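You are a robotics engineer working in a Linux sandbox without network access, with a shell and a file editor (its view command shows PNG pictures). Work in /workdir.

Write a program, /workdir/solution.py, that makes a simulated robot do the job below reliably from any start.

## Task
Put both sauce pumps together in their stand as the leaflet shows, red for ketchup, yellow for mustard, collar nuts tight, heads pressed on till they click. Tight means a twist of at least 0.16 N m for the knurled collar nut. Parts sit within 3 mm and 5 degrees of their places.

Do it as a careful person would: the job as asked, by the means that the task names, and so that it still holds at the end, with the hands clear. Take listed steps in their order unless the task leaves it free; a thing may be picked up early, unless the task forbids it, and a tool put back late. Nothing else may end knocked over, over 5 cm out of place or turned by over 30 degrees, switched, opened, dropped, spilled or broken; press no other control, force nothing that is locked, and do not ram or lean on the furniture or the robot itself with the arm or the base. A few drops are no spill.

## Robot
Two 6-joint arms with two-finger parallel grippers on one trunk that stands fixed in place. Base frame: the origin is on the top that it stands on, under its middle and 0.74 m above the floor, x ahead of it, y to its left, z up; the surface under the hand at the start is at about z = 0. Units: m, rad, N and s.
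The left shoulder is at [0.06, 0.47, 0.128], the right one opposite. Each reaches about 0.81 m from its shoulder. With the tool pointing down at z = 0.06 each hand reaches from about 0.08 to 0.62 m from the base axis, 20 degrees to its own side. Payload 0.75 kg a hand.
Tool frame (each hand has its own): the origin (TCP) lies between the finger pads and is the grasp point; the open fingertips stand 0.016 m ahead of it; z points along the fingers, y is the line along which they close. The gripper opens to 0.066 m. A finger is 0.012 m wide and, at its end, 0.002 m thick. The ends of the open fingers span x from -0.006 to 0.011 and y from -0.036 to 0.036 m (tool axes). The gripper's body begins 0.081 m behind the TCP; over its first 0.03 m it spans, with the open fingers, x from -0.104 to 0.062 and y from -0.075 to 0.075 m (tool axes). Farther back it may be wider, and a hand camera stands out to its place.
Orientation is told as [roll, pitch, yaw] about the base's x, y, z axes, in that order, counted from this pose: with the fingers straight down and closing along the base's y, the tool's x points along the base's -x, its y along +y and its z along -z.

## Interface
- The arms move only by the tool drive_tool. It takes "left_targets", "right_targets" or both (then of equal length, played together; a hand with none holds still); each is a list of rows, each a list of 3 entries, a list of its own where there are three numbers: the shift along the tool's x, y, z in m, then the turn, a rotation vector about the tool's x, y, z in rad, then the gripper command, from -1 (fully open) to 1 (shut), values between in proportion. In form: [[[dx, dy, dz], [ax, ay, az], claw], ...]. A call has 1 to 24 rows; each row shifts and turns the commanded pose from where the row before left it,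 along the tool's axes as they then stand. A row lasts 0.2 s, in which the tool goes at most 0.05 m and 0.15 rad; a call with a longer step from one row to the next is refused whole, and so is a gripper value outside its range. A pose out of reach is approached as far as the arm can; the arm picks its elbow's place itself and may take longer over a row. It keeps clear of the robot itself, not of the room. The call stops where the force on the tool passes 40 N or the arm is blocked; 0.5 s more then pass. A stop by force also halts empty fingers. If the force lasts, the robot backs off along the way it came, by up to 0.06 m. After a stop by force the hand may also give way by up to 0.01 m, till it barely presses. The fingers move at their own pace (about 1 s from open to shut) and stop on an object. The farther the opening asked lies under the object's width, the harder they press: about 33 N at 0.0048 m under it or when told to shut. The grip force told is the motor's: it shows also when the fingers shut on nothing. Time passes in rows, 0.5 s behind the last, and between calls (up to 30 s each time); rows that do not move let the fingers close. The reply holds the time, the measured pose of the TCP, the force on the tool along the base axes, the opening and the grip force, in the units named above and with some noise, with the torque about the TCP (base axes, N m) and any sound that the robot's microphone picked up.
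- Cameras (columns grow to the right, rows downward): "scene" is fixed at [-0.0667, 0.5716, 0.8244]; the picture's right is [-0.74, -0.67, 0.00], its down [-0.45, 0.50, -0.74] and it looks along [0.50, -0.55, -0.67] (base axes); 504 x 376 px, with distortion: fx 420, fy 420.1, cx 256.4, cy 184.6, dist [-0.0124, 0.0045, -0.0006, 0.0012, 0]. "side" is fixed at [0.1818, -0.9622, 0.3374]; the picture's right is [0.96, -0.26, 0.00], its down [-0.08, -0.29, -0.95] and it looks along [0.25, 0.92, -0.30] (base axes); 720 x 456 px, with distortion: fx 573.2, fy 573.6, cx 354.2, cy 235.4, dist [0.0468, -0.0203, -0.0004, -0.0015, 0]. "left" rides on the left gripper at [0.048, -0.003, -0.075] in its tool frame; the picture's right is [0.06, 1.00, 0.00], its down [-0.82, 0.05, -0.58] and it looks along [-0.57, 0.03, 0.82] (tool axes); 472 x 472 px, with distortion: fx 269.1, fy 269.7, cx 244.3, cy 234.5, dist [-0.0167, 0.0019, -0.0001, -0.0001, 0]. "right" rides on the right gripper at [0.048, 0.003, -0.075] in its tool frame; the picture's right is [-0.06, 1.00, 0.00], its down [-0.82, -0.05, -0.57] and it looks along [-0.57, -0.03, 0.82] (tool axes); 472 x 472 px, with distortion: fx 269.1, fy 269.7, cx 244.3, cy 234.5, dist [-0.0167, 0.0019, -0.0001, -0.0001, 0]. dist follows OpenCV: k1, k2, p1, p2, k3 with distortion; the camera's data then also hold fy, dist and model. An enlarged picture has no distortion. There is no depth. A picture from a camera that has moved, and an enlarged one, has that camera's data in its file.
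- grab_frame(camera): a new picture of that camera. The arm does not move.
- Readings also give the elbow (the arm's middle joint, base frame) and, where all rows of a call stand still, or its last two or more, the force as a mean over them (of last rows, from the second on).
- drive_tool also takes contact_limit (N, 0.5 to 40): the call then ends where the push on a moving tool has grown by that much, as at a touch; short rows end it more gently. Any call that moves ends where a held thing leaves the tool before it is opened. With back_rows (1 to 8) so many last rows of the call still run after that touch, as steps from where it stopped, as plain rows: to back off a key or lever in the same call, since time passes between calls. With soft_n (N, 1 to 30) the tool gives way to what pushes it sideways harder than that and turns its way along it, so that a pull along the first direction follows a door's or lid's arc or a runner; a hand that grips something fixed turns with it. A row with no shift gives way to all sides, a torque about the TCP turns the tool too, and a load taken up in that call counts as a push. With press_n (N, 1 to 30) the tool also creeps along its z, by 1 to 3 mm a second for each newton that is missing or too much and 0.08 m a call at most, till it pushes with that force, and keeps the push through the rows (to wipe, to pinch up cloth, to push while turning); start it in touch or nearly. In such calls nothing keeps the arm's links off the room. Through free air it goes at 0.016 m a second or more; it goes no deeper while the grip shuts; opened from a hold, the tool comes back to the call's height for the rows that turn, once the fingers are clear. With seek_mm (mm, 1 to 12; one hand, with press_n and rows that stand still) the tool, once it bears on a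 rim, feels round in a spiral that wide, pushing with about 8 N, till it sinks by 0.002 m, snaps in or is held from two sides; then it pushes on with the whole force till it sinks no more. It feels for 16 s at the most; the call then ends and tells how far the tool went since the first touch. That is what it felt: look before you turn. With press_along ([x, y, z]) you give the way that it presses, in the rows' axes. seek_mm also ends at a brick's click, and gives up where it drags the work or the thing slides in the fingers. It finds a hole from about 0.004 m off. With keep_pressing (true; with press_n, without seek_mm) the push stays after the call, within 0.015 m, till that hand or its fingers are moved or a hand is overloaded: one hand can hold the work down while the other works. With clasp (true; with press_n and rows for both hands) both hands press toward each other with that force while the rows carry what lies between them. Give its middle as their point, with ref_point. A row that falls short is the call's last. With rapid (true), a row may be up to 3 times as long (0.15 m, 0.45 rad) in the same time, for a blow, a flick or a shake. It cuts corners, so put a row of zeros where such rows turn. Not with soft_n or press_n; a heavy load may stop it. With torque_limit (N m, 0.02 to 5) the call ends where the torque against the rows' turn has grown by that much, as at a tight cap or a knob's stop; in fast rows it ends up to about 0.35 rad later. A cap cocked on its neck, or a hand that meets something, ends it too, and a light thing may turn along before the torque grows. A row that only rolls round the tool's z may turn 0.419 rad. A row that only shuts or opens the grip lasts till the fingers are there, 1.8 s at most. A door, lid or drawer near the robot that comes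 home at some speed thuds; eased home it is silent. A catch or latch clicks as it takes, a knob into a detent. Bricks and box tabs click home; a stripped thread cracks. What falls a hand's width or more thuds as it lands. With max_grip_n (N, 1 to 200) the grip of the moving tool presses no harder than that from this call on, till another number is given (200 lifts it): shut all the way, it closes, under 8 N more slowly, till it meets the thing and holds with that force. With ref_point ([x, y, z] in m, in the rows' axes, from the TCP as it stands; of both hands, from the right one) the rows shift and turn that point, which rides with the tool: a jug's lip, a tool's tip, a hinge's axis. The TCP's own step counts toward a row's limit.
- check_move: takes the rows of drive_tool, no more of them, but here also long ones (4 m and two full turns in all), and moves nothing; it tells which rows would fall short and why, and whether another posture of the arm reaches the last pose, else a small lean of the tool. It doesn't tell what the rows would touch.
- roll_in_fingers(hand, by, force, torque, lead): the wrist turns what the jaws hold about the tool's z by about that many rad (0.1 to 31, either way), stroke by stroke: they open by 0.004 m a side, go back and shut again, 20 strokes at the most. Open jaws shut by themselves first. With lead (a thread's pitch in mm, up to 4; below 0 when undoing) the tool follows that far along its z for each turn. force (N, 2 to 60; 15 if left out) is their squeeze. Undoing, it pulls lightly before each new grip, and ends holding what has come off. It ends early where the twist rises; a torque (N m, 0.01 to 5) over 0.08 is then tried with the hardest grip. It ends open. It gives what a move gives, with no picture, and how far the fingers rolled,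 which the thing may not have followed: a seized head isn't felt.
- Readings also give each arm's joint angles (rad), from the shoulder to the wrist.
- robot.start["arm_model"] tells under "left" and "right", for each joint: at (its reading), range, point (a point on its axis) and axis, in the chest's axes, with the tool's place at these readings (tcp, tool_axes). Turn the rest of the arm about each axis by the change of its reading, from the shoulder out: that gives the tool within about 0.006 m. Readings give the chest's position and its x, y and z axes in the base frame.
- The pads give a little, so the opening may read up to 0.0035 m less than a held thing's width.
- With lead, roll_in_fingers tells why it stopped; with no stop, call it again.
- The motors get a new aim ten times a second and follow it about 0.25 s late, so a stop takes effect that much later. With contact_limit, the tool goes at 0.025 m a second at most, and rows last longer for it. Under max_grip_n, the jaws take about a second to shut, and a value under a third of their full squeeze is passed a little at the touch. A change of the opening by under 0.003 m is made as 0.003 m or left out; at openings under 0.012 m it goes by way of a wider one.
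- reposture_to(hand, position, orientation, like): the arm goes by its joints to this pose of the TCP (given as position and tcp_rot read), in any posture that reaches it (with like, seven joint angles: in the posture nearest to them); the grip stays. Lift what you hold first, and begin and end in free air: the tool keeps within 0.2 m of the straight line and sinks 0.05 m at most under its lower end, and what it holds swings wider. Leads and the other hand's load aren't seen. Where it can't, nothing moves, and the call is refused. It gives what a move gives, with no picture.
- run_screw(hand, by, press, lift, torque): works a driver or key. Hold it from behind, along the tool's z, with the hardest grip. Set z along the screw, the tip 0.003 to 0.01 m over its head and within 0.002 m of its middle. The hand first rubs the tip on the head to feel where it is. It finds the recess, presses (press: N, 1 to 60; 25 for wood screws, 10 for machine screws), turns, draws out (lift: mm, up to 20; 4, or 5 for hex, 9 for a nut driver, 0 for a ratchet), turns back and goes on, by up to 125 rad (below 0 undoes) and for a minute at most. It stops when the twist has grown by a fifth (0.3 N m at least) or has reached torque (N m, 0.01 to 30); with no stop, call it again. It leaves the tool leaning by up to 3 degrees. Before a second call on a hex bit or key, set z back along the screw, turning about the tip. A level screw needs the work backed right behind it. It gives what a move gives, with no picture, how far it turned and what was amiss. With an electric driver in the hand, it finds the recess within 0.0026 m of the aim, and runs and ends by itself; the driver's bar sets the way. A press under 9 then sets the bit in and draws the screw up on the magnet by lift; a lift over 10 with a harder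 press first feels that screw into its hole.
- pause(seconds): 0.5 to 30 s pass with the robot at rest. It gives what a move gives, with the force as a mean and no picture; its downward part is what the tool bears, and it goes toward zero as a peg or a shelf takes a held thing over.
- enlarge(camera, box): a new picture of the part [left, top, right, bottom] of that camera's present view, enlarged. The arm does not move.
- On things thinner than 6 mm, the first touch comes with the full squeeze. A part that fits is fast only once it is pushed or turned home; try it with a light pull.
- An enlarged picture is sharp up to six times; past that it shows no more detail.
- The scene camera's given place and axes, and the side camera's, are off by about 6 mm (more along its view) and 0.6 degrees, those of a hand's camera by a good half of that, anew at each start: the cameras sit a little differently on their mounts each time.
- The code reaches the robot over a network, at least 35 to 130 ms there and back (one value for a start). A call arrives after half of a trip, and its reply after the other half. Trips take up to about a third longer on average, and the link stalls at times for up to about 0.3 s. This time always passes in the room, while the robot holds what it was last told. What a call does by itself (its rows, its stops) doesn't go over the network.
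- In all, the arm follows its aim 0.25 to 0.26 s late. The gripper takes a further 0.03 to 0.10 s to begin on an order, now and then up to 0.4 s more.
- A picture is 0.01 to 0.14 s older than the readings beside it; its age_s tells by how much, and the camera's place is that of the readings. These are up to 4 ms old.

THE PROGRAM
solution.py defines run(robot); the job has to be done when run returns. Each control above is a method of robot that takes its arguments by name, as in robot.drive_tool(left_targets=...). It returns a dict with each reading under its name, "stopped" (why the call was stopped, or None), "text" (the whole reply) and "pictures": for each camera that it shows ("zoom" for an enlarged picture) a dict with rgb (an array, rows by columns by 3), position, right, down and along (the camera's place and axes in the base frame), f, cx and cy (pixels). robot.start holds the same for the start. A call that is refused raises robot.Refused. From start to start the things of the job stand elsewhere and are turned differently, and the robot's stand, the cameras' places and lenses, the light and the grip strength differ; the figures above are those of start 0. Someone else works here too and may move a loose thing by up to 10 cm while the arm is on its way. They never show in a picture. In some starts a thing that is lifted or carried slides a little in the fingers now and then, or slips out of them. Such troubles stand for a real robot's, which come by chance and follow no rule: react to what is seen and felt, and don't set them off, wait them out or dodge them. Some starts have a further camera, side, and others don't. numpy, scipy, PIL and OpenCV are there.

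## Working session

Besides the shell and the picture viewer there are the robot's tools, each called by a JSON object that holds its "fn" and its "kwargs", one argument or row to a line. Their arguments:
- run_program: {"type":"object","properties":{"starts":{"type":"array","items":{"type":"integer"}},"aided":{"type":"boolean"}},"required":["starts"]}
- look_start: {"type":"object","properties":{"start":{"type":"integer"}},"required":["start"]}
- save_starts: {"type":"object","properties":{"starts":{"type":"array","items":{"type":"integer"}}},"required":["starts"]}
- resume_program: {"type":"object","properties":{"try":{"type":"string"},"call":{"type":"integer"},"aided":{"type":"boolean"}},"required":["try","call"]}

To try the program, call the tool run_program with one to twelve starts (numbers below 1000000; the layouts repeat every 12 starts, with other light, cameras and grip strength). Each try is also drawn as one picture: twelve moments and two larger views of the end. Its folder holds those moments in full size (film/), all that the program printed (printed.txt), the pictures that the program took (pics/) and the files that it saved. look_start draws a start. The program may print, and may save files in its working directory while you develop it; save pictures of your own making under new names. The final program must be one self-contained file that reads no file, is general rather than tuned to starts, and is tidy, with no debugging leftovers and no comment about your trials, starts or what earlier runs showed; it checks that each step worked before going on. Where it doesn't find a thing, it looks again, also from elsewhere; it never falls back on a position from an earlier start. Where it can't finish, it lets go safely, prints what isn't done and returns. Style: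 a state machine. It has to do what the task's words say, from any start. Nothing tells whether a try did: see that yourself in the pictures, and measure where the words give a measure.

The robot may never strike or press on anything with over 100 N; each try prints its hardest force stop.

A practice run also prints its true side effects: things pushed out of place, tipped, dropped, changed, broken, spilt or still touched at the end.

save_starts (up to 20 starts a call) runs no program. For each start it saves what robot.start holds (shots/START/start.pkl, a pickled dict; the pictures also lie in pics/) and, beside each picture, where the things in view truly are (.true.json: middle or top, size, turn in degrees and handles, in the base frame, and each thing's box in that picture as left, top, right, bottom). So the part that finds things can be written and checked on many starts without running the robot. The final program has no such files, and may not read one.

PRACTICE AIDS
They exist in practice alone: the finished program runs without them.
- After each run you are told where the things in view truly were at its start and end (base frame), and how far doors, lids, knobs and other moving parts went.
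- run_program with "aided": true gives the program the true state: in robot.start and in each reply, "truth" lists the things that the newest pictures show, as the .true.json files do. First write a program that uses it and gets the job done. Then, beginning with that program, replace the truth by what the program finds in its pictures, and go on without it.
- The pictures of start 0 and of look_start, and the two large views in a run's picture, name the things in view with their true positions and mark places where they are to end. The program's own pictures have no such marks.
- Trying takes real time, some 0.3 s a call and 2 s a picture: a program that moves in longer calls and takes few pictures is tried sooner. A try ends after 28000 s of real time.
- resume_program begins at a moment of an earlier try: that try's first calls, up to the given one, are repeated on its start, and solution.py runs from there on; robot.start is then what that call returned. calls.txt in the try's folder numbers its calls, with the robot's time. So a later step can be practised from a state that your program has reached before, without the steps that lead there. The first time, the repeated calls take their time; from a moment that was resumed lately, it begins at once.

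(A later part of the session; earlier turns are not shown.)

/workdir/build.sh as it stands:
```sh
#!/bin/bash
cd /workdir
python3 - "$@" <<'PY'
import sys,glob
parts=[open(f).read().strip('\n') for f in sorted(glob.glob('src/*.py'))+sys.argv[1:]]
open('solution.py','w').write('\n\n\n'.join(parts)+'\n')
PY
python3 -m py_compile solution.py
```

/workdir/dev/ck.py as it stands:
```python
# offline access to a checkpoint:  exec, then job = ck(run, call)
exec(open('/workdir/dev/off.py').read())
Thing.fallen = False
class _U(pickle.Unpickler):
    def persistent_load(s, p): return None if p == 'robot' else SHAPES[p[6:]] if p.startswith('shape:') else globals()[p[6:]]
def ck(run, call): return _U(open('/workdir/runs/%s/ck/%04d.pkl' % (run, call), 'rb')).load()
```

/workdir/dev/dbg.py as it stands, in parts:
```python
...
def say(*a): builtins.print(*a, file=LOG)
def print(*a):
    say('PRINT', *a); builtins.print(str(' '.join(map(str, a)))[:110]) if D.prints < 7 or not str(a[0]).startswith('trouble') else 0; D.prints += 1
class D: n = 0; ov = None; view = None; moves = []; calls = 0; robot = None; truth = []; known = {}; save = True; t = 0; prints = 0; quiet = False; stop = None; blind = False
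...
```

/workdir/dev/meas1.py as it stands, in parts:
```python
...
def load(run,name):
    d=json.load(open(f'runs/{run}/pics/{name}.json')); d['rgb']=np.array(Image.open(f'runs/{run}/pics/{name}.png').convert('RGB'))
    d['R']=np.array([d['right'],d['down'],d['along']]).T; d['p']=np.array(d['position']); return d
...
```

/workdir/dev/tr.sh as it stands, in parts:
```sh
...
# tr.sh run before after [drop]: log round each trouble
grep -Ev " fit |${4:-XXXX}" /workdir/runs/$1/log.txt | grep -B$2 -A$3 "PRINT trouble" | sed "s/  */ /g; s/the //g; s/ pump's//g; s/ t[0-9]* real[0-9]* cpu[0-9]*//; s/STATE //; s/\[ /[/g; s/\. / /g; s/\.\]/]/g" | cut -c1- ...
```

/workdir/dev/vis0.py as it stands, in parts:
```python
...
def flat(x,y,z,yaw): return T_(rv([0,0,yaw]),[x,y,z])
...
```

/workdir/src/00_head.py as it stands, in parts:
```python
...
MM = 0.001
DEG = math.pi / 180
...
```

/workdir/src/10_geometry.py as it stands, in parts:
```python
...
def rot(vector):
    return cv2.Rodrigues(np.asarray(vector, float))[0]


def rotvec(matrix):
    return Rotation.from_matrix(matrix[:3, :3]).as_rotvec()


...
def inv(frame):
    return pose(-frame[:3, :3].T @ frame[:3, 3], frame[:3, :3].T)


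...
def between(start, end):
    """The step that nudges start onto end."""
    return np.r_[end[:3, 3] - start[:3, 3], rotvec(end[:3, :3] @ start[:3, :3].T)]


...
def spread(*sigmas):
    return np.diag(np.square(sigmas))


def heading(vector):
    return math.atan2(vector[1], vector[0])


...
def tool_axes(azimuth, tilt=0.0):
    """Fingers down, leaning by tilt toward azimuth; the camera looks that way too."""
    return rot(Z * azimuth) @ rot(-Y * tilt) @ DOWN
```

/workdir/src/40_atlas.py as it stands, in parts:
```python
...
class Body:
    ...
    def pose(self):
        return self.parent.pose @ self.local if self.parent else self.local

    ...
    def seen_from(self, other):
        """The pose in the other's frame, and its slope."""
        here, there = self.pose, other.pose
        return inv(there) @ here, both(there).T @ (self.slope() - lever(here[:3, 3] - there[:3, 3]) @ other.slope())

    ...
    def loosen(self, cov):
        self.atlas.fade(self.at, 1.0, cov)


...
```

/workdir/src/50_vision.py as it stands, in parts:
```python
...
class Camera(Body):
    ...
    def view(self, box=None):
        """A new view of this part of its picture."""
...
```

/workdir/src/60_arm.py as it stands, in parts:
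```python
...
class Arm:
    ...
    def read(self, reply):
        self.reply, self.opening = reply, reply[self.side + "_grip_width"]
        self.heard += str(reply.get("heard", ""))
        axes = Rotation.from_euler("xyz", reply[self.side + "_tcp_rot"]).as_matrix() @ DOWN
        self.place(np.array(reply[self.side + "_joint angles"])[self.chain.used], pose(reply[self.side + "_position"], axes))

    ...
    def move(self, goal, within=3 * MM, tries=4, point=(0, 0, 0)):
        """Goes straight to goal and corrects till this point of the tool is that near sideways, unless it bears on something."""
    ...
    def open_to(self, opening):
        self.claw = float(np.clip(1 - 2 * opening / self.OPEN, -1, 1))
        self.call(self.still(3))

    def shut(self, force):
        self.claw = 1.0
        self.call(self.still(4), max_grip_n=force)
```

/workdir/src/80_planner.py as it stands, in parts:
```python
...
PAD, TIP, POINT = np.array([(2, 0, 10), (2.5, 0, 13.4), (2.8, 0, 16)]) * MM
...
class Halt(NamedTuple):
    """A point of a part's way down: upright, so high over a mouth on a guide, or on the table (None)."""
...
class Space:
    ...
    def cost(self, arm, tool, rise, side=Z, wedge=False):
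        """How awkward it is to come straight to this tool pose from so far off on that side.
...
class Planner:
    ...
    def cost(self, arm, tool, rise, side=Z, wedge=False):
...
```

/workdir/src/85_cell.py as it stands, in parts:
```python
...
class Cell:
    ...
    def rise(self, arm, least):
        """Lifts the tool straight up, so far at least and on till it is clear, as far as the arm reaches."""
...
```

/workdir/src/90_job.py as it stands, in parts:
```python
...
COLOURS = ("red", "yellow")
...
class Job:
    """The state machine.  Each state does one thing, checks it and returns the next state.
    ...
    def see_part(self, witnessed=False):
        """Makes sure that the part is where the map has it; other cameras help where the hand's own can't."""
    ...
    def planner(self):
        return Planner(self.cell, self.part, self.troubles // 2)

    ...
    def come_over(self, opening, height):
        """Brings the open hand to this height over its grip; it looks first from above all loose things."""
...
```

{"fn": "run_program", "kwargs": {
  "starts": [47,48,49,50,51,52],
  "aided": true
}}

```text
start 47: the program ran to its end; ended at 1783 s after 1289 calls; force stops 0; side effects: none; picture: runs/040_start47/film.png
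truly, at the start (base frame, m): pump stand middle [0.347, -0.139, 0.021], turned -87.0 degrees; sauce jar middle [0.482, -0.051, 0.04], turned -88.0 degrees; jar lid middle [0.24, 0.043, 0.014], turned -99.0 degrees; pump barrel middle [0.477, 0.198, 0.057], turned -92.0 degrees; valve ball middle [0.473, 0.058, 0.022], turned -92.0 degrees; pump spring middle [0.475, 0.148, 0.033], turned -92.0 degrees; red piston middle [0.474, 0.102, 0.049], turned -92.0 degrees; sauce jar middle [0.402, -0.315, 0.04], turned -81.0 degrees; jar lid middle [0.135, -0.294, 0.014], turned -71.0 degrees; pump barrel middle [0.492, -0.352, 0.057], turned -96.0 degrees; valve ball middle [0.506, -0.212, 0.022], turned -96.0 degrees; pump spring middle [0.497, -0.302, 0.033], turned -96.0 degrees; yellow piston middle [0.501, -0.256, 0.049], turned -96.0 degrees; knurled collar nut middle [0.397, 0.124, 0.013], turned -102.0 degrees; red pump head middle [0.172, 0.137, 0.012], turned -104.0 degrees; knurled collar nut middle [0.368, -0.466, 0.013], turned -96.0 degrees
truly, at the end (base frame, m): pump stand middle [0.347, -0.139, 0.021], turned -87.0 degrees; sauce jar middle [0.354, -0.082, 0.049], turned -87.0 degrees; jar lid middle [0.355, -0.082, 0.096], turned -87.0 degrees; pump barrel middle [0.355, -0.082, 0.071], turned -120.0 degrees; valve ball middle [0.355, -0.082, 0.029], turned -89.0 degrees; pump spring middle [0.355, -0.082, 0.051], turned -100.0 degrees; red piston middle [0.354, -0.082, 0.123], turned -121.0 degrees; sauce jar middle [0.36, -0.195, 0.049], turned -88.0 degrees; jar lid middle [0.36, -0.195, 0.096], turned -87.0 degrees; pump barrel middle [0.359, -0.195, 0.071], turned -57.0 degrees; valve ball middle [0.359, -0.195, 0.029], turned 108.0 degrees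; pump spring middle [0.359, -0.195, 0.051], turned -132.0 degrees; yellow piston middle [0.359, -0.195, 0.123], turned -86.0 degrees; knurled collar nut middle [0.355, -0.082, 0.114], turned -136.0 degrees; red pump head middle [0.333, -0.084, 0.167], turned -87.0 degrees; knurled collar nut middle [0.36, -0.195, 0.114], turned -82.0 degrees
both pumps are put together

start 48: the program ran to its end; ended at 1897 s after 1329 calls; force stops 0; side effects: none; picture: runs/040_start48/film.png
truly, at the start (base frame, m): pump stand middle [0.375, -0.144, 0.021], turned -85.0 degrees; sauce jar middle [0.378, 0.032, 0.04], turned -84.0 degrees; jar lid middle [0.213, 0.03, 0.014], turned -100.0 degrees; pump barrel middle [0.508, 0.196, 0.057], turned -85.0 degrees; valve ball middle [0.52, 0.056, 0.022], turned -85.0 degrees; pump spring middle [0.512, 0.146, 0.033], turned -85.0 degrees; red piston middle [0.516, 0.1, 0.049], turned -85.0 degrees; sauce jar middle [0.391, -0.323, 0.04], turned -77.0 degrees; jar lid middle [0.191, -0.341, 0.014], turned -76.0 degrees; pump barrel middle [0.502, -0.486, 0.057], turned -89.0 degrees; valve ball middle [0.498, -0.346, 0.022], turned -89.0 degrees; pump spring middle [0.501, -0.436, 0.033], turned -89.0 degrees; yellow piston middle [0.5, -0.39, 0.049], turned -89.0 degrees; knurled collar nut middle [0.366, 0.139, 0.013], turned -64.0 degrees; red pump head middle [0.2, 0.165, 0.012], turned -80.0 degrees; knurled collar nut middle [0.365, -0.489, 0.013], turned -108.0 degrees
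truly, at the end (base frame, m): pump stand middle [0.375, -0.144, 0.021], turned -85.0 degrees; sauce jar middle [0.379, -0.088, 0.049], turned -85.0 degrees; jar lid middle [0.38, -0.088, 0.096], turned -84.0 degrees; pump barrel middle [0.38, -0.088, 0.071], turned -114.0 degrees; valve ball middle [0.38, -0.088, 0.029], turned -135.0 degrees; pump spring middle [0.38, -0.088, 0.051], turned -88.0 degrees; red piston middle [0.379, -0.089, 0.123], turned -112.0 degrees; sauce jar middle [0.39, -0.199, 0.049], turned -85.0 degrees; jar lid middle [0.39, -0.198, 0.096], turned -85.0 degrees; pump barrel middle [0.39, -0.199, 0.071], turned -55.0 degrees; valve ball middle [0.39, -0.199, 0.029], turned -87.0 degrees; pump spring middle [0.389, -0.198, 0.051], turned 10.0 degrees; yellow piston middle [0.39, -0.199, 0.123], turned -54.0 degrees; knurled collar nut middle [0.38, -0.088, 0.114], turned -70.0 degrees; red pump head middle [0.358, -0.091, 0.167], turned -83.0 degrees; knurled collar nut middle [0.39, -0.198, 0.114], turned -68.0 degrees
trouble: the yellow pump's head points aside
both pumps are put together

start 49: the program ran to its end; ended at 1729 s after 1504 calls; force stops 0; side effects: none; picture: runs/040_start49/film.png
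truly, at the start (base frame, m): pump stand middle [0.403, -0.186, 0.021], turned -73.0 degrees; sauce jar middle [0.368, 0.013, 0.04], turned -92.0 degrees; jar lid middle [0.21, -0.014, 0.014], turned -93.0 degrees; pump barrel middle [0.479, 0.161, 0.057], turned -79.0 degrees; valve ball middle [0.507, 0.024, 0.022], turned -79.0 degrees; pump spring middle [0.489, 0.112, 0.033], turned -79.0 degrees; red piston middle [0.498, 0.067, 0.049], turned -79.0 degrees; sauce jar middle [0.396, -0.389, 0.04], turned -73.0 degrees; jar lid middle [0.233, -0.291, 0.014], turned -67.0 degrees; pump barrel middle [0.559, -0.531, 0.057], turned -68.0 degrees; valve ball middle [0.506, -0.401, 0.022], turned -68.0 degrees; pump spring middle [0.54, -0.485, 0.033], turned -68.0 degrees; yellow piston middle [0.523, -0.442, 0.049], turned -68.0 degrees; knurled collar nut middle [0.359, 0.106, 0.013], turned -79.0 degrees; red pump head middle [0.241, 0.131, 0.012], turned -60.0 degrees; knurled collar nut middle [0.428, -0.523, 0.013], turned -104.0 degrees
truly, at the end (base frame, m): pump stand middle [0.403, -0.186, 0.021], turned -73.0 degrees; sauce jar middle [0.396, -0.13, 0.049], turned -73.0 degrees; jar lid middle [0.397, -0.129, 0.096], turned -162.0 degrees; pump barrel middle [0.397, -0.129, 0.071], turned -133.0 degrees; valve ball middle [0.397, -0.129, 0.029], turned 134.0 degrees; pump spring middle [0.397, -0.129, 0.051], turned -28.0 degrees; red piston middle [0.396, -0.13, 0.123], turned -97.0 degrees; sauce jar middle [0.429, -0.237, 0.049], turned -73.0 degrees; jar lid middle [0.429, -0.237, 0.096], turned -72.0 degrees; pump barrel middle [0.43, -0.237, 0.071], turned -42.0 degrees; valve ball middle [0.43, -0.237, 0.029], turned -98.0 degrees; pump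 spring middle [0.43, -0.237, 0.051], turned 0.0 degrees; yellow piston middle [0.43, -0.237, 0.123], turned -41.0 degrees; knurled collar nut middle [0.397, -0.129, 0.114], turned -123.0 degrees; red pump head middle [0.376, -0.136, 0.166], turned -72.0 degrees; knurled collar nut middle [0.429, -0.237, 0.114], turned -99.0 degrees
trouble: the yellow pump's lid catches on its way in
both pumps are put together

start 50: the program ran to its end; ended at 1599 s after 1152 calls; force stops 0; side effects: none; picture: runs/040_start50/film.png
truly, at the start (base frame, m): pump stand middle [0.329, -0.189, 0.021], turned -109.0 degrees; sauce jar middle [0.325, 0.005, 0.04], turned -97.0 degrees; jar lid middle [0.139, -0.062, 0.014], turned -93.0 degrees; pump barrel middle [0.418, 0.129, 0.057], turned -72.0 degrees; valve ball middle [0.462, -0.004, 0.022], turned -72.0 degrees; pump spring middle [0.434, 0.081, 0.033], turned -72.0 degrees; red piston middle [0.448, 0.038, 0.049], turned -72.0 degrees; sauce jar middle [0.369, -0.379, 0.04], turned -78.0 degrees; jar lid middle [0.156, -0.292, 0.014], turned -75.0 degrees; pump barrel middle [0.481, -0.534, 0.057], turned -93.0 degrees; valve ball middle [0.489, -0.394, 0.022], turned -93.0 degrees; pump spring middle [0.484, -0.484, 0.033], turned -93.0 degrees; yellow piston middle [0.486, -0.438, 0.049], turned -93.0 degrees; knurled collar nut middle [0.33, 0.138, 0.013], turned -78.0 degrees; red pump head middle [0.116, 0.062, 0.012], turned -112.0 degrees; knurled collar nut middle [0.329, -0.554, 0.013], turned -111.0 degrees
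truly, at the end (base frame, m): pump stand middle [0.329, -0.189, 0.021], turned -109.0 degrees; sauce jar middle [0.356, -0.139, 0.049], turned -110.0 degrees; jar lid middle [0.356, -0.14, 0.096], turned -110.0 degrees; pump barrel middle [0.357, -0.139, 0.071], turned -78.0 degrees; valve ball middle [0.357, -0.139, 0.029], turned 173.0 degrees; pump spring middle [0.356, -0.14, 0.051], turned -100.0 degrees; red piston middle [0.357, -0.14, 0.123], turned -86.0 degrees; sauce jar middle [0.321, -0.245, 0.049], turned -19.0 degrees; jar lid middle [0.321, -0.244, 0.096], turned -109.0 degrees; pump barrel middle [0.321, -0.244, 0.071], turned -48.0 degrees; valve ball middle [0.321, -0.244, 0.029], turned 56.0 degrees; pump spring middle [0.321, -0.244, 0.051], turned 11.0 degrees; yellow piston middle [0.32, -0.244, 0.123], turned -49.0 degrees; knurled collar nut middle [0.356, -0.14, 0.114], turned -133.0 degrees; red pump head middle [0.336, -0.133, 0.166], turned -108.0 degrees; knurled collar nut middle [0.321, -0.244, 0.114], turned -63.0 degrees
both pumps are put together

start 51: the program ran to its end; ended at 1463 s after 1147 calls; force stops 0; side effects: none; picture: runs/040_start51/film.png
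truly, at the start (base frame, m): pump stand middle [0.163, -0.008, 0.021], turned -68.0 degrees; sauce jar middle [0.12, 0.179, 0.04], turned -97.0 degrees; jar lid middle [-0.083, 0.132, 0.014], turned -108.0 degrees; pump barrel middle [0.218, 0.309, 0.057], turned -84.0 degrees; valve ball middle [0.232, 0.169, 0.022], turned -84.0 degrees; pump spring middle [0.223, 0.259, 0.033], turned -84.0 degrees; red piston middle [0.227, 0.213, 0.049], turned -84.0 degrees; sauce jar middle [0.125, -0.217, 0.04], turned -96.0 degrees; jar lid middle [-0.005, -0.213, 0.014], turned -113.0 degrees; pump barrel middle [0.241, -0.342, 0.057], turned -84.0 degrees; pump spring middle [0.236, -0.293, 0.033], turned -84.0 degrees; yellow piston middle [0.231, -0.247, 0.049], turned -84.0 degrees; knurled collar nut middle [0.12, 0.279, 0.013], turned -66.0 degrees; red pump head middle [-0.051, 0.258, 0.012], turned -58.0 degrees; knurled collar nut middle [0.153, -0.336, 0.013], turned -74.0 degrees; yellow pump head middle [0.069, -0.319, 0.012], turned -86.0 degrees
truly, at the end (base frame, m): pump stand middle [0.163, -0.008, 0.021], turned -68.0 degrees; sauce jar middle [0.15, 0.048, 0.049], turned -69.0 degrees; jar lid middle [0.151, 0.048, 0.096], turned -67.0 degrees; pump barrel middle [0.15, 0.048, 0.071], turned -127.0 degrees; valve ball middle [0.15, 0.048, 0.029], turned -164.0 degrees; pump spring middle [0.151, 0.049, 0.051], turned -77.0 degrees; red piston middle [0.151, 0.048, 0.123], turned -96.0 degrees; sauce jar middle [0.192, -0.056, 0.049], turned -69.0 degrees; jar lid middle [0.193, -0.055, 0.096], turned -159.0 degrees; pump barrel middle [0.193, -0.055, 0.071], turned -38.0 degrees; yellow piston middle [0.192, -0.055, 0.123], turned -62.0 degrees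; knurled collar nut middle [0.151, 0.048, 0.114], turned -79.0 degrees; red pump head middle [0.13, 0.04, 0.167], turned -69.0 degrees; knurled collar nut middle [0.193, -0.055, 0.114], turned -54.0 degrees; yellow pump head middle [0.172, -0.064, 0.166], turned -68.0 degrees; box of nitrile gloves middle [0.49, 0.56, 0.033], turned -85.0 degrees
both pumps are put together

start 52: the program ran to its end; ended at 1544 s after 1267 calls; force stops 0; side effects: none; picture: runs/040_start52/film.png
truly, at the start (base frame, m): pump stand middle [0.302, -0.199, 0.021], turned -77.0 degrees; sauce jar middle [0.343, -0.02, 0.04], turned -92.0 degrees; jar lid middle [0.213, 0.011, 0.014], turned -96.0 degrees; pump barrel middle [0.454, 0.135, 0.057], turned -80.0 degrees; valve ball middle [0.479, -0.003, 0.022], turned -80.0 degrees; pump spring middle [0.463, 0.086, 0.033], turned -80.0 degrees; red piston middle [0.471, 0.041, 0.049], turned -80.0 degrees; sauce jar middle [0.354, -0.405, 0.04], turned -115.0 degrees; jar lid middle [0.235, -0.409, 0.014], turned -92.0 degrees; pump barrel middle [0.472, -0.544, 0.057], turned -79.0 degrees; valve ball middle [0.446, -0.406, 0.022], turned -79.0 degrees; pump spring middle [0.463, -0.494, 0.033], turned -79.0 degrees; yellow piston middle [0.455, -0.449, 0.049], turned -79.0 degrees; knurled collar nut middle [0.332, 0.11, 0.013], turned -103.0 degrees; red pump head middle [0.224, 0.122, 0.012], turned -72.0 degrees; knurled collar nut middle [0.343, -0.536, 0.013], turned -111.0 degrees
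truly, at the end (base frame, m): pump stand middle [0.302, -0.199, 0.021], turned -77.0 degrees; sauce jar middle [0.299, -0.141, 0.049], turned -77.0 degrees; jar lid middle [0.299, -0.141, 0.096], turned -76.0 degrees; pump barrel middle [0.3, -0.142, 0.071], turned -106.0 degrees; valve ball middle [0.3, -0.142, 0.029], turned 73.0 degrees; pump spring middle [0.3, -0.141, 0.051], turned -102.0 degrees; red piston middle [0.299, -0.142, 0.123], turned -66.0 degrees; sauce jar middle [0.324, -0.251, 0.049], turned -78.0 degrees; jar lid middle [0.325, -0.251, 0.096], turned -78.0 degrees; pump barrel middle [0.325, -0.25, 0.071], turned -48.0 degrees; valve ball middle [0.325, -0.25, 0.029], turned -37.0 degrees; pump spring middle [0.325, -0.251, 0.051], turned 4.0 degrees; yellow piston middle [0.325, -0.25, 0.123], turned -47.0 degrees; knurled collar nut middle [0.299, -0.141, 0.114], turned -142.0 degrees; red pump head middle [0.278, -0.147, 0.167], turned -77.0 degrees; knurled collar nut middle [0.325, -0.251, 0.114], turned -93.0 degrees
trouble: the red pump's jar is not where it was
both pumps are put together
```

```bash
cd /workdir; cp solution.py bak/sol_040.py; for s in 47 48 49 50 51 52; do echo == $s; grep -E "RESULT.*(head|nut)|TRUTH.*head|heard|PRINT" runs/040_start$s/log.txt | sed "s/pump's //g" | cut -c1-170 | tail -12; done
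```

```text
== 47
  RESULT the red nut [ 0.  0. 19.] lean 0.0
  RESULT the yellow nut [-0.  -0.1 26.6] lean 0.1
  RESULT the yellow nut [ 0.  0. 19.] lean 0.0
  NOTE c1216 ['heard: snap']
  RESULT the red head [-0.1 -0.1 76.1] lean 0.9
  TRUTH red pump head [333. -84. 166.] yaw -87.0 tilt 2 | mine [360.  -80.  155.4] yaw -87.2 lean 0.8 stand [-87.0]
  RESULT the red head [-0.1 -0.1 76.1] lean 0.9
  TRUTH red pump head [333. -84. 166.] yaw -87.0 tilt 2 | mine [360.  -80.  155.4] yaw -87.2 lean 0.8 stand [-87.0]
  NOTE c1279 ['heard: snap']
  RESULT the yellow head [-0.1 -0.1 75.6] lean 0.6
  RESULT the yellow head [-0.1 -0.1 75.6] lean 0.6
PRINT both pumps are put together
== 48
  RESULT the yellow nut [ 0.  0. 19.] lean 0.0
  NOTE c1212 ['heard: snap']
  RESULT the red head [ 0.   0.  76.1] lean 0.3
  TRUTH red pump head [358. -91. 166.] yaw -83.0 tilt 3 | mine [377.5 -85.3 155. ] yaw -82.9 lean 0.8 stand [-85.0]
  RESULT the red head [ 0.   0.  76.1] lean 0.3
  TRUTH red pump head [358. -91. 166.] yaw -83.0 tilt 3 | mine [377.5 -85.3 155. ] yaw -82.9 lean 0.8 stand [-85.0]
  NOTE c1280 ['heard: snap']
  RESULT the yellow head [ 0.2 -0.7 75.7] lean 4.0
PRINT trouble: the yellow head points aside
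  RESULT the yellow head [-0.1 -0.4 75.4] lean 3.7
  RESULT the yellow head [-0.1 -0.4 75.4] lean 3.7
PRINT both pumps are put together
== 49
  RESULT the red nut [ 0.  0. 19.] lean 0.0
  RESULT the yellow nut [ 0.1  0.1 26.8] lean 0.4
  RESULT the yellow nut [ 0.  0. 19.] lean 0.0
  NOTE c1431 ['heard: snap']
  RESULT the red head [-0.1 -0.1 75.9] lean 1.1
  TRUTH red pump head [ 376. -136.  166.] yaw -72.0 tilt 2 | mine [ 396.4 -132.6  155.3] yaw -73.4 lean 0.8 stand [-73.0]
  RESULT the red head [-0.1 -0.1 75.9] lean 1.1
  TRUTH red pump head [ 376. -136.  166.] yaw -72.0 tilt 2 | mine [ 396.4 -132.6  155.3] yaw -73.4 lean 0.8 stand [-73.0]
  NOTE c1494 ['heard: snap']
  RESULT the yellow head [-0.2 -0.2 75.7] lean 1.7
  RESULT the yellow head [-0.2 -0.2 75.7] lean 1.7
PRINT both pumps are put together
== 50
  RESULT the red nut [ 0.  0. 19.] lean 0.0
  RESULT the yellow nut [-0.2 -0.3 26.9] lean 0.2
  RESULT the yellow nut [ 0.  0. 19.] lean 0.0
  NOTE c1075 ['heard: snap']
  RESULT the red head [-0.  -0.3 76. ] lean 1.2
  TRUTH red pump head [ 336. -133.  166.] yaw -108.0 tilt 1 | mine [ 355.2 -140.9  155.3] yaw -108.8 lean 0.8 stand [-109.0]
  RESULT the red head [-0.  -0.3 76. ] lean 1.2
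  TRUTH red pump head [ 336. -133.  166.] yaw -108.0 tilt 1 | mine [ 355.2 -140.9  155.3] yaw -108.8 lean 0.8 stand [-109.0]
  NOTE c1142 ['heard: snap']
  RESULT the yellow head [-0.4 -0.9 76.7] lean 1.0
  RESULT the yellow head [-0.4 -0.9 76.7] lean 1.0
PRINT both pumps are put together
== 51
  RESULT the yellow nut [ 0.  0. 19.] lean 0.0
  NOTE c1080 ['heard: snap']
  RESULT the red head [ 0.   0.2 76. ] lean 1.0
  TRUTH red pump head [130.  40. 166.] yaw -69.0 tilt 3 | mine [152.3  50.2 155.3] yaw -69.1 lean 1.0 stand [-68.0]
  RESULT the red head [ 0.   0.2 76. ] lean 1.0
  TRUTH red pump head [130.  40. 166.] yaw -69.0 tilt 3 | mine [152.3  50.2 155.3] yaw -69.1 lean 1.0 stand [-68.0]
  NOTE c1136 ['heard: snap']
  RESULT the yellow head [-0.1 -0.1 76.4] lean 3.3
  TRUTH yellow pump head [172. -64. 166.] yaw -68.0 tilt 4 | mine [193.2 -53.7 155.3] yaw -68.9 lean 3.6 stand [-68.0]
  RESULT the yellow head [-0.1 -0.1 76.4] lean 3.3
  TRUTH yellow pump head [172. -64. 166.] yaw -68.0 tilt 4 | mine [193.2 -53.7 155.3] yaw -68.9 lean 3.6 stand [-68.0]
PRINT both pumps are put together
== 52
  RESULT the red nut [ 0.  0. 19.] lean 0.0
  RESULT the yellow nut [ 0.1 -0.2 26.8] lean 0.2
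  RESULT the yellow nut [ 0.  0. 19.] lean 0.0
  NOTE c1161 ['heard: snap']
  RESULT the red head [ 0.  -0.1 75.7] lean 1.3
  TRUTH red pump head [ 278. -147.  166.] yaw -77.0 tilt 2 | mine [ 299.6 -142.6  155. ] yaw -77.3 lean 1.1 stand [-77.0]
  RESULT the red head [ 0.  -0.1 75.7] lean 1.3
  TRUTH red pump head [ 278. -147.  166.] yaw -77.0 tilt 2 | mine [ 299.6 -142.6  155. ] yaw -77.3 lean 1.1 stand [-77.0]
  RESULT the yellow head [ 0.1 -0.7 79.9] lean 1.2
  NOTE c1260 ['heard: snap']
  RESULT the yellow head [-0.1 -0.8 76.1] lean 4.5
PRINT both pumps are put together
```

View /workdir/runs/040_start48/film.png

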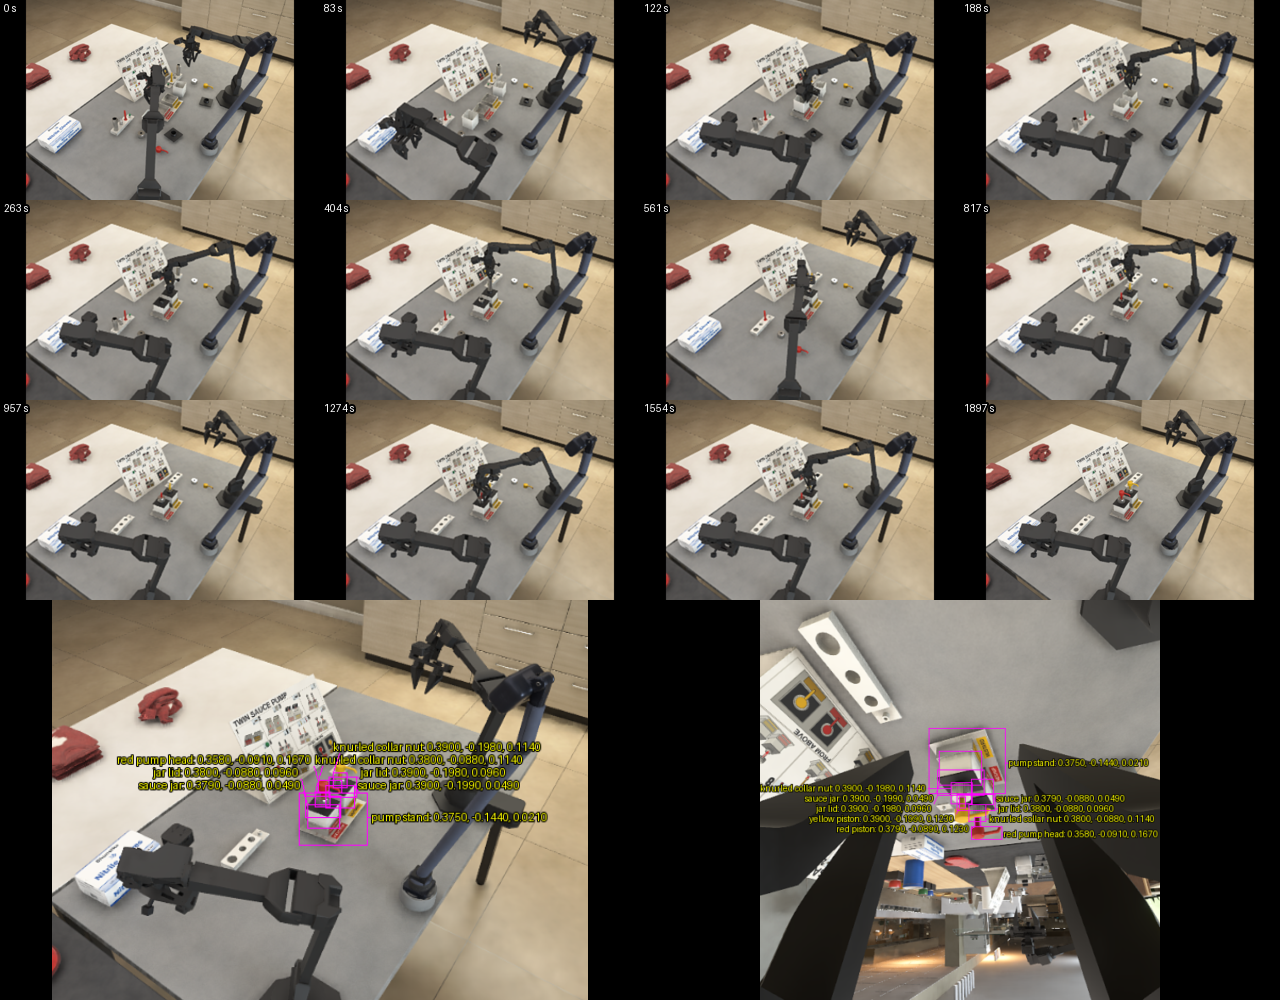

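```bash
cd /workdir && cat > dev/m10.py <<'E'
# m10.py RUN... -> final turn of piston, nut and head against the stand (deg, about x y z)
exec(open('/workdir/dev/ck.py').read())
import glob,os
for run in sys.argv[1:]:
    c=int(os.path.basename(sorted(glob.glob(f'/workdir/runs/{run}/ck/*.pkl'))[-1])[:4]); job=ck(run,c); s=job.cell.stand
    print(run,*['%s: pist %s head %s'%(col[0],rotvec(job.parts['piston',col].seen_from(s)[0]@flat(yaw=-heading(job.parts['piston',col].seen_from(s)[0][:3,0])))[:2]/DEG,rotvec(job.parts['head',col].seen_from(s)[0])/DEG) for col in COLOURS])
E
python3 dev/m10.py 040_start{47,48,49,50,51,52} 036_start{36,37,38,39} 034_start{21,29,30,31,34}; sed -n '/STATE carry c12[3-9]/,$p' runs/040_start48/log.txt | grep -v "   fit\|LOOK" | sed "s/pump's //g; s/ real[0-9]* cpu[0-9]*//" | cut -c1-150 | tail -52
```

```text
040_start47 r: pist [ 0.4 -0.1] head [ 0.7  0.8 -0.6] y: pist [0.6 0.1] head [ 0.1 -0.2  1.1]
040_start48 r: pist [0.5 0.5] head [0.7 0.7 1.5] y: pist [ 0.5 -0.1] head [-1.6 -3.2  1.3]
040_start49 r: pist [0.5 0.3] head [-0.2 -0.5 -0.3] y: pist [ 0.2 -0.1] head [-1.4  0.1  0.2]
040_start50 r: pist [0.6 0.3] head [-0.6  0.3 -0.1] y: pist [ 1.4 -0.1] head [0.6 0.4 0.1]
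040_start51 r: pist [ 0.3 -0.1] head [ 0.4  0.9 -0.7] y: pist [0.6 0.1] head [ 2.8  2.5 -0.5]
040_start52 r: pist [ 0.5 -0.1] head [-0.7 -0.6  0.1] y: pist [ 0.2 -0.3] head [-4.   1.4  0.5]
036_start36 r: pist [ 0.3 -0.1] head [0.  0.3 0.4] y: pist [ 0.2 -0. ] head [-0.6 -0.2 -0. ]
036_start37 r: pist [0.5 0.2] head [ 0.4 -2.  -0.4] y: pist [0.9 0.2] head [-0.5  0.2 -0.5]
036_start38 r: pist [1.2 0.4] head [ 0.2  1.5 -0. ] y: pist [0.4 0.1] head [0.1 0.1 0.1]
036_start39 r: pist [0.5 0.1] head [0.2 1.6 0.2] y: pist [ 0.5 -0.3] head [0.3 0.3 0.3]
034_start21 r: pist [0.7 0.1] head [ 1.7  1.7 -0.1] y: pist [ 0.4 -0.2] head [ 3.2 -0.8  0.2]
034_start29 r: pist [ 0.4 -0.3] head [-0.1  2.7 -1. ] y: pist [ 0.2 -0.3] head [-1.3 -0.2  0.9]
034_start30 r: pist [0.5 0.2] head [-0.6 -0.7 -0.1] y: pist [0.1 0.4] head [-0.8 -0.8  0.5]
034_start31 r: pist [ 0.2 -0.2] head [ 0.3  1.3 -0.3] y: pist [ 0.6 -0. ] head [-2.1 -0.1  0.3]
034_start34 r: pist [ 0.2 -0.1] head [ 0.6 -0.8 -1.5] y: pist [ 0.3 -0.1] head [-1.  -0.5 -0. ]
    c1269 r drive1 [ 0.3  0.7 -0. ] miss [-0.  -0.4  0.2] F [-5.8 -5.6 -2.5] w 30.4
    c1270 push F -0.0 at [ 390.9 -194.5  184.7]
    c1271 push F 5.0 at [ 391.  -194.4  184.5]
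    c1272 push F 6.1 at [ 391.2 -194.1  182.2]
    c1273 push F 9.4 at [ 391.4 -193.8  181.4]
    c1274 push F 10.8 at [ 391.4 -193.6  181.1]
    c1275 push F 13.9 at [ 391.3 -193.4  180.6]
    c1276 push F 15.6 at [ 391.3 -193.3  180.2]
    c1277 push F 18.9 at [ 391.3 -193.2  179.8]
    c1278 push F 19.8 at [ 391.3 -193.2  178.6]
    c1279 push F 21.2 at [ 391.7 -193.3  176.8]
  NOTE c1280 ['heard: snap']
    c1280 push F 22.4 at [ 390.8 -193.1  172.7]
    c1281 r drive1 [ 0.  0. -0.] miss [-0.3 -0.1  0.8] F [-5.7 -5.7 -4.3] w 29.9
STATE let_go c1287 t1851 the yellow head h3 inhand [ 1.3  0.1 -2.6 -0.5  4.4  1.4] lean 3.4 miss [ -1.1   1.2 -15. ] tilt 1
    c1289 r drive3 [ 0.1  0.1 39.9] miss [-0.2  0.  -1.8] F [ 0.1 -0.8 -3.6] w 42.9
STATE verify c1289 t1856 the yellow head 
  RESULT the yellow head [ 0.2 -0.7 75.7] lean 4.0
PRINT trouble: the yellow head points aside
STATE recover c1292 t1856 the yellow head 
    c1295 r drive2 [-0.1  0.  29.9] miss [-0.1  0.9  0.4] F [-6.  -5.5 -4.1] w 52.0
STATE choose c1295 t1861  
STATE reach c1295 t1861 the yellow head right tilt 4 az 31 -> the yellow piston
    c1297 r drive1 [  0.8  -1.5 -30.6] miss [-0.3  1.1  0.8] F [0.1 1.4 3.5] w 52.0
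    c1300 r drive2 [  0.4  -1.4 -16.2] miss [-0.1 -0.8 -1.3] F [8.3 6.4 3. ] w 52.0
    c1302 r drive2 [ -0.3  -0.3 -19.9] miss [-0.1 -1.  -0.1] F [7.6 6.2 0.7] w 52.0
STATE grasp c1303 t1868 the yellow head 
STATE push_on c1304 t1870 the yellow head 
    c1306 r drive1 [ 0.1  0.7 -0.1] miss [0.4 0.2 0.9] F [-6.9 -6.  -4.4] w 30.4
    c1307 push F -0.4 at [ 390.1 -194.4  176.8]
    c1308 push F 2.4 at [ 390.1 -194.4  176.7]
    c1309 push F 5.5 at [ 390.6 -194.1  176.6]
    c1310 push F 9.9 at [ 390.6 -194.1  176.5]
    c1311 push F 11.8 at [ 390.6 -194.1  176.4]
    c1312 push F 15.4 at [ 389.5 -193.4  175.7]
    c1313 push F 20.0 at [ 389.6 -193.2  175.3]
    c1314 push F 20.0 at [ 389.9 -193.2  175.1]
    c1315 push F 19.5 at [ 389.8 -193.2  173.2]
    c1316 push F 22.5 at [ 390.  -193.5  173. ]
    c1317 r drive1 [ 0.  0. -0.] miss [-0.4  0.9 -0.1] F [-7.1 -6.7 -3.4] w 29.4
STATE let_go c1323 t1886 the yellow head h3 inhand [-1.1 -0.5 -3.2  0.6  3.2 -3.1] lean 4.4 miss [ -1.1   1.2 -15.6] tilt 1
    c1325 r drive3 [ 0.1  0.1 39.8] miss [-0.7  1.7 -1.1] F [-0.4 -1.  -4.5] w 42.4
STATE verify c1325 t1891 the yellow head 
  RESULT the yellow head [-0.1 -0.4 75.4] lean 3.7
STATE choose c1328 t1891  
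STATE press c1328 t1891 the yellow head 
  RESULT the yellow head [-0.1 -0.4 75.4] lean 3.7
STATE choose c1328 t1891  
STATE finish c1328 t1891 the yellow head 
    c1329 r drive1 [ -88.1 -344.3  106.5] miss [ 0.1 -5.2 -2. ] F [ 4.2 -2.5  2.7] w 42.4
PRINT both pumps are put together
END c1329 t1897 real3188
```

```bash
cd /workdir && python3 - <<'E'
import json
t=json.load(open('shots/3/pics/000_scene.true.json'))
print([x for x in t['things'] if 'head' in x['name']][:1], [k for k in t if k!='things'])
E
cat dev/x3.py; ls runs/040_start51/ck | tr '\n' ' '; grep -h "TRUTH.*\(piston\|nut\|barrel\)" runs/040_start*/log.txt | sed 's/.*TRUTH \([a-z ]*\)\[.*tilt \([0-9]*\) .*/\1\2/' | sort | uniq -c
```

```text
[{'name': 'red pump head', 'centre': [-0.051, 0.258, 0.012], 'size': [0.032, 0.075, 0.024], 'yaw': -58.0, 'tilt': 0, 'foot_top_z': [0.0, 0.024], 'box': [238, 306, 270, 323]}] ['time_s']
RESUME = {24: ('027_start24', 171, 'choose'), 26: ('027_start26', 84, 'search'), 25: ('027_start25', 100, 'search')}[START]
_done = Job.done
Job.done = lambda s: (_done(s), s.finish)[1]
0036.pkl 0089.pkl 0147.pkl 0204.pkl 0274.pkl 0335.pkl 0415.pkl 0460.pkl 0515.pkl 0562.pkl 0609.pkl 0667.pkl 0732.pkl 0804.pkl 0854.pkl 0970.pkl 1021.pkl 1089.pkl 1145.pkl      24 knurled collar nut 0
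     13 pump barrel 0
      6 red piston 0
      6 yellow piston 0
```

```bash
cd /workdir && cat > dev/x7.py <<'E'
RESUME = ('040_start51', 1145, 'exp'); D.blind = True
def report(self, tag):
    h = self.part; self.arm.camera.view()
    r = rotvec(h.seen_from(self.cell.stand)[0]) / DEG
    say('EXP', tag, h.colour, 'mine', r, 'truth', [(t['name'][-4:], t['tilt'], t['yaw'], t['foot_top_z']) for t in D.truth if t['name'].startswith(h.colour)], 'w %.1f' % (self.arm.opening * 1e3), 'M', self.arm.reply[self.arm.side + '_moment'])
def measure(self, tag):
    self.part.loosen(spread(.3 * MM, .3 * MM, .3 * MM, 4 * DEG, 4 * DEG, 4 * DEG)); self.see_part(witnessed=True); report(self, tag)
def exp(self):
    for colour in ('yellow', 'red'):
        h = self.part = self.parts['head', colour]; arm = self.arm = self.cell.arms[colour == 'red']
        for az in (90, 45, 135, 90):
            best = min((pose(Z * 12 * MM - ax @ PAD, ax) for ax in (tool_axes((az + k) * DEG) for k in (0, 180))), key=lambda g: self.planner().cost(arm, Halt(h, np.eye(4), 0.).at() @ g, .03))
            self.grip = inv(h.pose) @ Halt(h, np.eye(4), 0.).at() @ best
            self.come_over(.05, .04); measure(self, 'before az%d' % az)
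            for w in (2 * MM, .6 * MM): arm.move(Halt(h, np.eye(4), 0.).at() @ best, w, 4, PAD); self.see_part()
            measure(self, ' around')
            arm.shut(200); report(self, ' shut')
            if az == 90:
                at = arm.pose; t = inv(at)[:3, :3] @ between(Halt(h, np.eye(4), 0.).at(), h.pose)[3:]
                arm.move(at @ pose(PAD, rot(Y * -math.copysign(4 * DEG, t[1]))) @ pose(-PAD), .6 * MM, 3, PAD); report(self, ' turned')
            arm.open_to(.045); measure(self, ' open'); self.cell.rise(arm, .04); measure(self, ' risen')
    return self.finish
Job.exp = exp
E
./build.sh dev/dbg.py dev/x7.py
```

```text
(no output)
```

{"fn": "resume_program", "kwargs": {
  "try": "040_start51",
  "call": 1145,
  "aided": true
}}

```text
start 51: the program ran to its end; ended at 1659 s after 257 calls; force stops 0; side effects: none; picture: runs/041_start51/film.png
truly, at the start (base frame, m): pump stand middle [0.163, -0.008, 0.021], turned -68.0 degrees; sauce jar middle [0.12, 0.179, 0.04], turned -97.0 degrees; jar lid middle [-0.083, 0.132, 0.014], turned -108.0 degrees; pump barrel middle [0.218, 0.309, 0.057], turned -84.0 degrees; valve ball middle [0.232, 0.169, 0.022], turned -84.0 degrees; pump spring middle [0.223, 0.259, 0.033], turned -84.0 degrees; red piston middle [0.227, 0.213, 0.049], turned -84.0 degrees; sauce jar middle [0.125, -0.217, 0.04], turned -96.0 degrees; jar lid middle [-0.005, -0.213, 0.014], turned -113.0 degrees; pump barrel middle [0.241, -0.342, 0.057], turned -84.0 degrees; pump spring middle [0.236, -0.293, 0.033], turned -84.0 degrees; yellow piston middle [0.231, -0.247, 0.049], turned -84.0 degrees; knurled collar nut middle [0.12, 0.279, 0.013], turned -66.0 degrees; red pump head middle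 [-0.051, 0.258, 0.012], turned -58.0 degrees; knurled collar nut middle [0.153, -0.336, 0.013], turned -74.0 degrees; yellow pump head middle [0.069, -0.319, 0.012], turned -86.0 degrees
truly, at the end (base frame, m): pump stand middle [0.163, -0.008, 0.021], turned -68.0 degrees; sauce jar middle [0.15, 0.048, 0.049], turned -69.0 degrees; jar lid middle [0.151, 0.048, 0.096], turned -68.0 degrees; pump barrel middle [0.151, 0.048, 0.071], turned -128.0 degrees; valve ball middle [0.151, 0.048, 0.029], turned -164.0 degrees; pump spring middle [0.151, 0.048, 0.051], turned -78.0 degrees; red piston middle [0.151, 0.048, 0.123], turned -97.0 degrees; sauce jar middle [0.192, -0.056, 0.049], turned -69.0 degrees; jar lid middle [0.191, -0.056, 0.096], turned -159.0 degrees; pump barrel middle [0.191, -0.055, 0.071], turned -38.0 degrees; yellow piston middle [0.191, -0.056, 0.123], turned -67.0 degrees; knurled collar nut middle [0.151, 0.048, 0.114], turned -79.0 degrees; red pump head middle [0.131, 0.041, 0.167], turned -70.0 degrees; knurled collar nut middle [0.191, -0.056, 0.114], turned -55.0 degrees; yellow pump head middle [0.17, -0.062, 0.168], turned -72.0 degrees; box of nitrile gloves middle [0.49, 0.56, 0.033], turned -85.0 degrees
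both pumps are put together
```

```bash
cd /workdir; grep EXP runs/041_start51/log.txt | sed "s/truth //; s/'//g; s/yellow/y/; s/ M .*//" | cut -c1-150
```

```text
EXP before az90 y mine [ 3.1  1.9 -0. ] [(ston, 0, -62.0, [0.079, 0.167]), (head, 4, -68.0, [0.151, 0.18])] w 49.9
EXP  around y mine [ 4.1  1.8 -0. ] [(ston, 0, -62.0, [0.079, 0.167]), (head, 4, -68.0, [0.151, 0.18])] w 49.9
EXP  shut y mine [ 4.1  1.8 -0. ] [(ston, 0, -63.0, [0.079, 0.167]), (head, 4, -68.0, [0.151, 0.18])] w 31.0
EXP  turned y mine [ 4.1  1.8 -0. ] [(ston, 1, -63.0, [0.079, 0.167]), (head, 1, -68.0, [0.155, 0.18])] w 31.0
EXP  open y mine [-0.2  2.2 -4.1] [(ston, 0, -67.0, [0.079, 0.167]), (head, 2, -72.0, [0.154, 0.18])] w 44.9
EXP  risen y mine [-0.5  1.2 -3.9] [(ston, 0, -67.0, [0.079, 0.167]), (head, 2, -72.0, [0.154, 0.18])] w 44.9
EXP before az45 y mine [-1.   2.1 -4.2] [(ston, 0, -67.0, [0.079, 0.167]), (head, 2, -72.0, [0.154, 0.18])] w 49.9
EXP  around y mine [-0.9  2.9 -4.6] [(ston, 0, -67.0, [0.079, 0.167]), (head, 2, -72.0, [0.154, 0.18])] w 49.9
EXP  shut y mine [-0.9  2.9 -4.6] [(ston, 0, -67.0, [0.079, 0.167]), (head, 2, -72.0, [0.154, 0.18])] w 31.0
EXP  open y mine [-0.9  2.8 -4.8] [(ston, 0, -67.0, [0.079, 0.167]), (head, 2, -72.0, [0.154, 0.18])] w 44.9
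EXP  risen y mine [-1.   2.2 -4.3] [(ston, 0, -67.0, [0.079, 0.167]), (head, 2, -72.0, [0.154, 0.18])] w 44.9
EXP before az135 y mine [ 0.2  2.9 -4.7] [(ston, 0, -67.0, [0.079, 0.167]), (head, 2, -72.0, [0.154, 0.18])] w 49.9
EXP  around y mine [ 2.6  3.  -5.8] [(ston, 0, -67.0, [0.079, 0.167]), (head, 2, -72.0, [0.154, 0.18])] w 49.9
EXP  shut y mine [ 2.6  3.  -5.8] [(ston, 1, -67.0, [0.079, 0.167]), (head, 2, -72.0, [0.154, 0.18])] w 30.8
EXP  open y mine [ 2.4  2.7 -5.8] [(ston, 0, -67.0, [0.079, 0.167]), (head, 2, -72.0, [0.154, 0.18])] w 44.8
EXP  risen y mine [ 0.2  2.9 -4.5] [(ston, 0, -67.0, [0.079, 0.167]), (head, 2, -72.0, [0.154, 0.18])] w 44.8
EXP before az90 y mine [-0.5  2.2 -4.1] [(ston, 0, -67.0, [0.079, 0.167]), (head, 2, -72.0, [0.154, 0.18])] w 49.8
EXP  around y mine [ 0.2  1.9 -4.3] [(ston, 0, -67.0, [0.079, 0.167]), (head, 2, -72.0, [0.154, 0.18])] w 49.8
EXP  shut y mine [ 0.2  1.9 -4.3] [(ston, 0, -67.0, [0.079, 0.167]), (head, 1, -72.0, [0.154, 0.18])] w 31.0
EXP  turned y mine [ 0.2  1.9 -4.3] [(ston, 1, -67.0, [0.079, 0.167]), (head, 3, -72.0, [0.154, 0.183])] w 31.0
EXP  open y mine [-1.1  1.3 -4.2] [(ston, 0, -67.0, [0.079, 0.167]), (head, 2, -72.0, [0.154, 0.182])] w 44.9
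EXP  risen y mine [-3.2  1.5 -4.1] [(ston, 0, -67.0, [0.079, 0.167]), (head, 2, -72.0, [0.154, 0.182])] w 44.9
EXP before az90 red mine [ 1.   0.4 -1.2] [(ston, 0, -96.0, [0.079, 0.167]), (head, 1, -69.0, [0.154, 0.18])] w 49.9
EXP  around red mine [ 0.3  1.9 -1.5] [(ston, 0, -96.0, [0.079, 0.167]), (head, 1, -69.0, [0.154, 0.18])] w 49.9
EXP  shut red mine [ 0.3  1.9 -1.5] [(ston, 0, -96.0, [0.079, 0.167]), (head, 2, -69.0, [0.154, 0.18])] w 31.0
EXP  turned red mine [ 0.3  1.9 -1.5] [(ston, 1, -95.0, [0.079, 0.167]), (head, 3, -69.0, [0.154, 0.182])] w 31.0
EXP  open red mine [-1.6  0.5 -0.8] [(ston, 0, -95.0, [0.079, 0.167]), (head, 3, -69.0, [0.154, 0.182])] w 45.0
EXP  risen red mine [-3.3 -0.2 -0.7] [(ston, 0, -95.0, [0.079, 0.167]), (head, 3, -69.0, [0.154, 0.182])] w 45.0
EXP before az45 red mine [-3.3  0.4 -0.1] [(ston, 0, -95.0, [0.079, 0.167]), (head, 3, -69.0, [0.154, 0.182])] w 50.0
EXP  around red mine [-3.4  0.1  0.1] [(ston, 0, -95.0, [0.079, 0.167]), (head, 3, -69.0, [0.154, 0.182])] w 50.0
EXP  shut red mine [-3.4  0.1  0.1] [(ston, 1, -97.0, [0.079, 0.167]), (head, 2, -70.0, [0.155, 0.181])] w 31.0
EXP  open red mine [-3.4 -0.3 -1.5] [(ston, 0, -97.0, [0.079, 0.167]), (head, 2, -70.0, [0.154, 0.181])] w 44.9
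EXP  risen red mine [-2.9  0.5 -1.7] [(ston, 0, -97.0, [0.079, 0.167]), (head, 2, -70.0, [0.154, 0.181])] w 44.9
EXP before az135 red mine [-3.  -1.  -1.5] [(ston, 0, -97.0, [0.079, 0.167]), (head, 2, -70.0, [0.154, 0.181])] w 49.9
EXP  around red mine [-3.4 -1.5 -1.2] [(ston, 0, -97.0, [0.079, 0.167]), (head, 2, -70.0, [0.154, 0.181])] w 49.9
EXP  shut red mine [-3.4 -1.5 -1.2] [(ston, 0, -97.0, [0.079, 0.167]), (head, 2, -70.0, [0.154, 0.181])] w 31.0
EXP  open red mine [-3.4 -1.5 -1.1] [(ston, 0, -97.0, [0.079, 0.167]), (head, 2, -70.0, [0.154, 0.181])] w 44.9
EXP  risen red mine [-3.1 -1.  -1.5] [(ston, 0, -97.0, [0.079, 0.167]), (head, 2, -70.0, [0.154, 0.181])] w 44.9
EXP before az90 red mine [-3.2 -0.3 -2.1] [(ston, 0, -97.0, [0.079, 0.167]), (head, 2, -70.0, [0.154, 0.181])] w 49.9
EXP  around red mine [-3.   0.3 -2.4] [(ston, 0, -97.0, [0.079, 0.167]), (head, 2, -70.0, [0.154, 0.181])] w 49.9
EXP  shut red mine [-3.   0.3 -2.4] [(ston, 0, -97.0, [0.079, 0.167]), (head, 2, -70.0, [0.154, 0.181])] w 31.0
EXP  turned red mine [-3.   0.3 -2.4] [(ston, 1, -97.0, [0.079, 0.168]), (head, 2, -70.0, [0.153, 0.18])] w 31.0
EXP  open red mine [-1.4  0.4 -2.5] [(ston, 0, -97.0, [0.079, 0.167]), (head, 1, -70.0, [0.154, 0.179])] w 44.9
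EXP  risen red mine [ 0.6  1.2 -2.7] [(ston, 0, -97.0, [0.079, 0.167]), (head, 1, -70.0, [0.154, 0.179])] w 44.9
```

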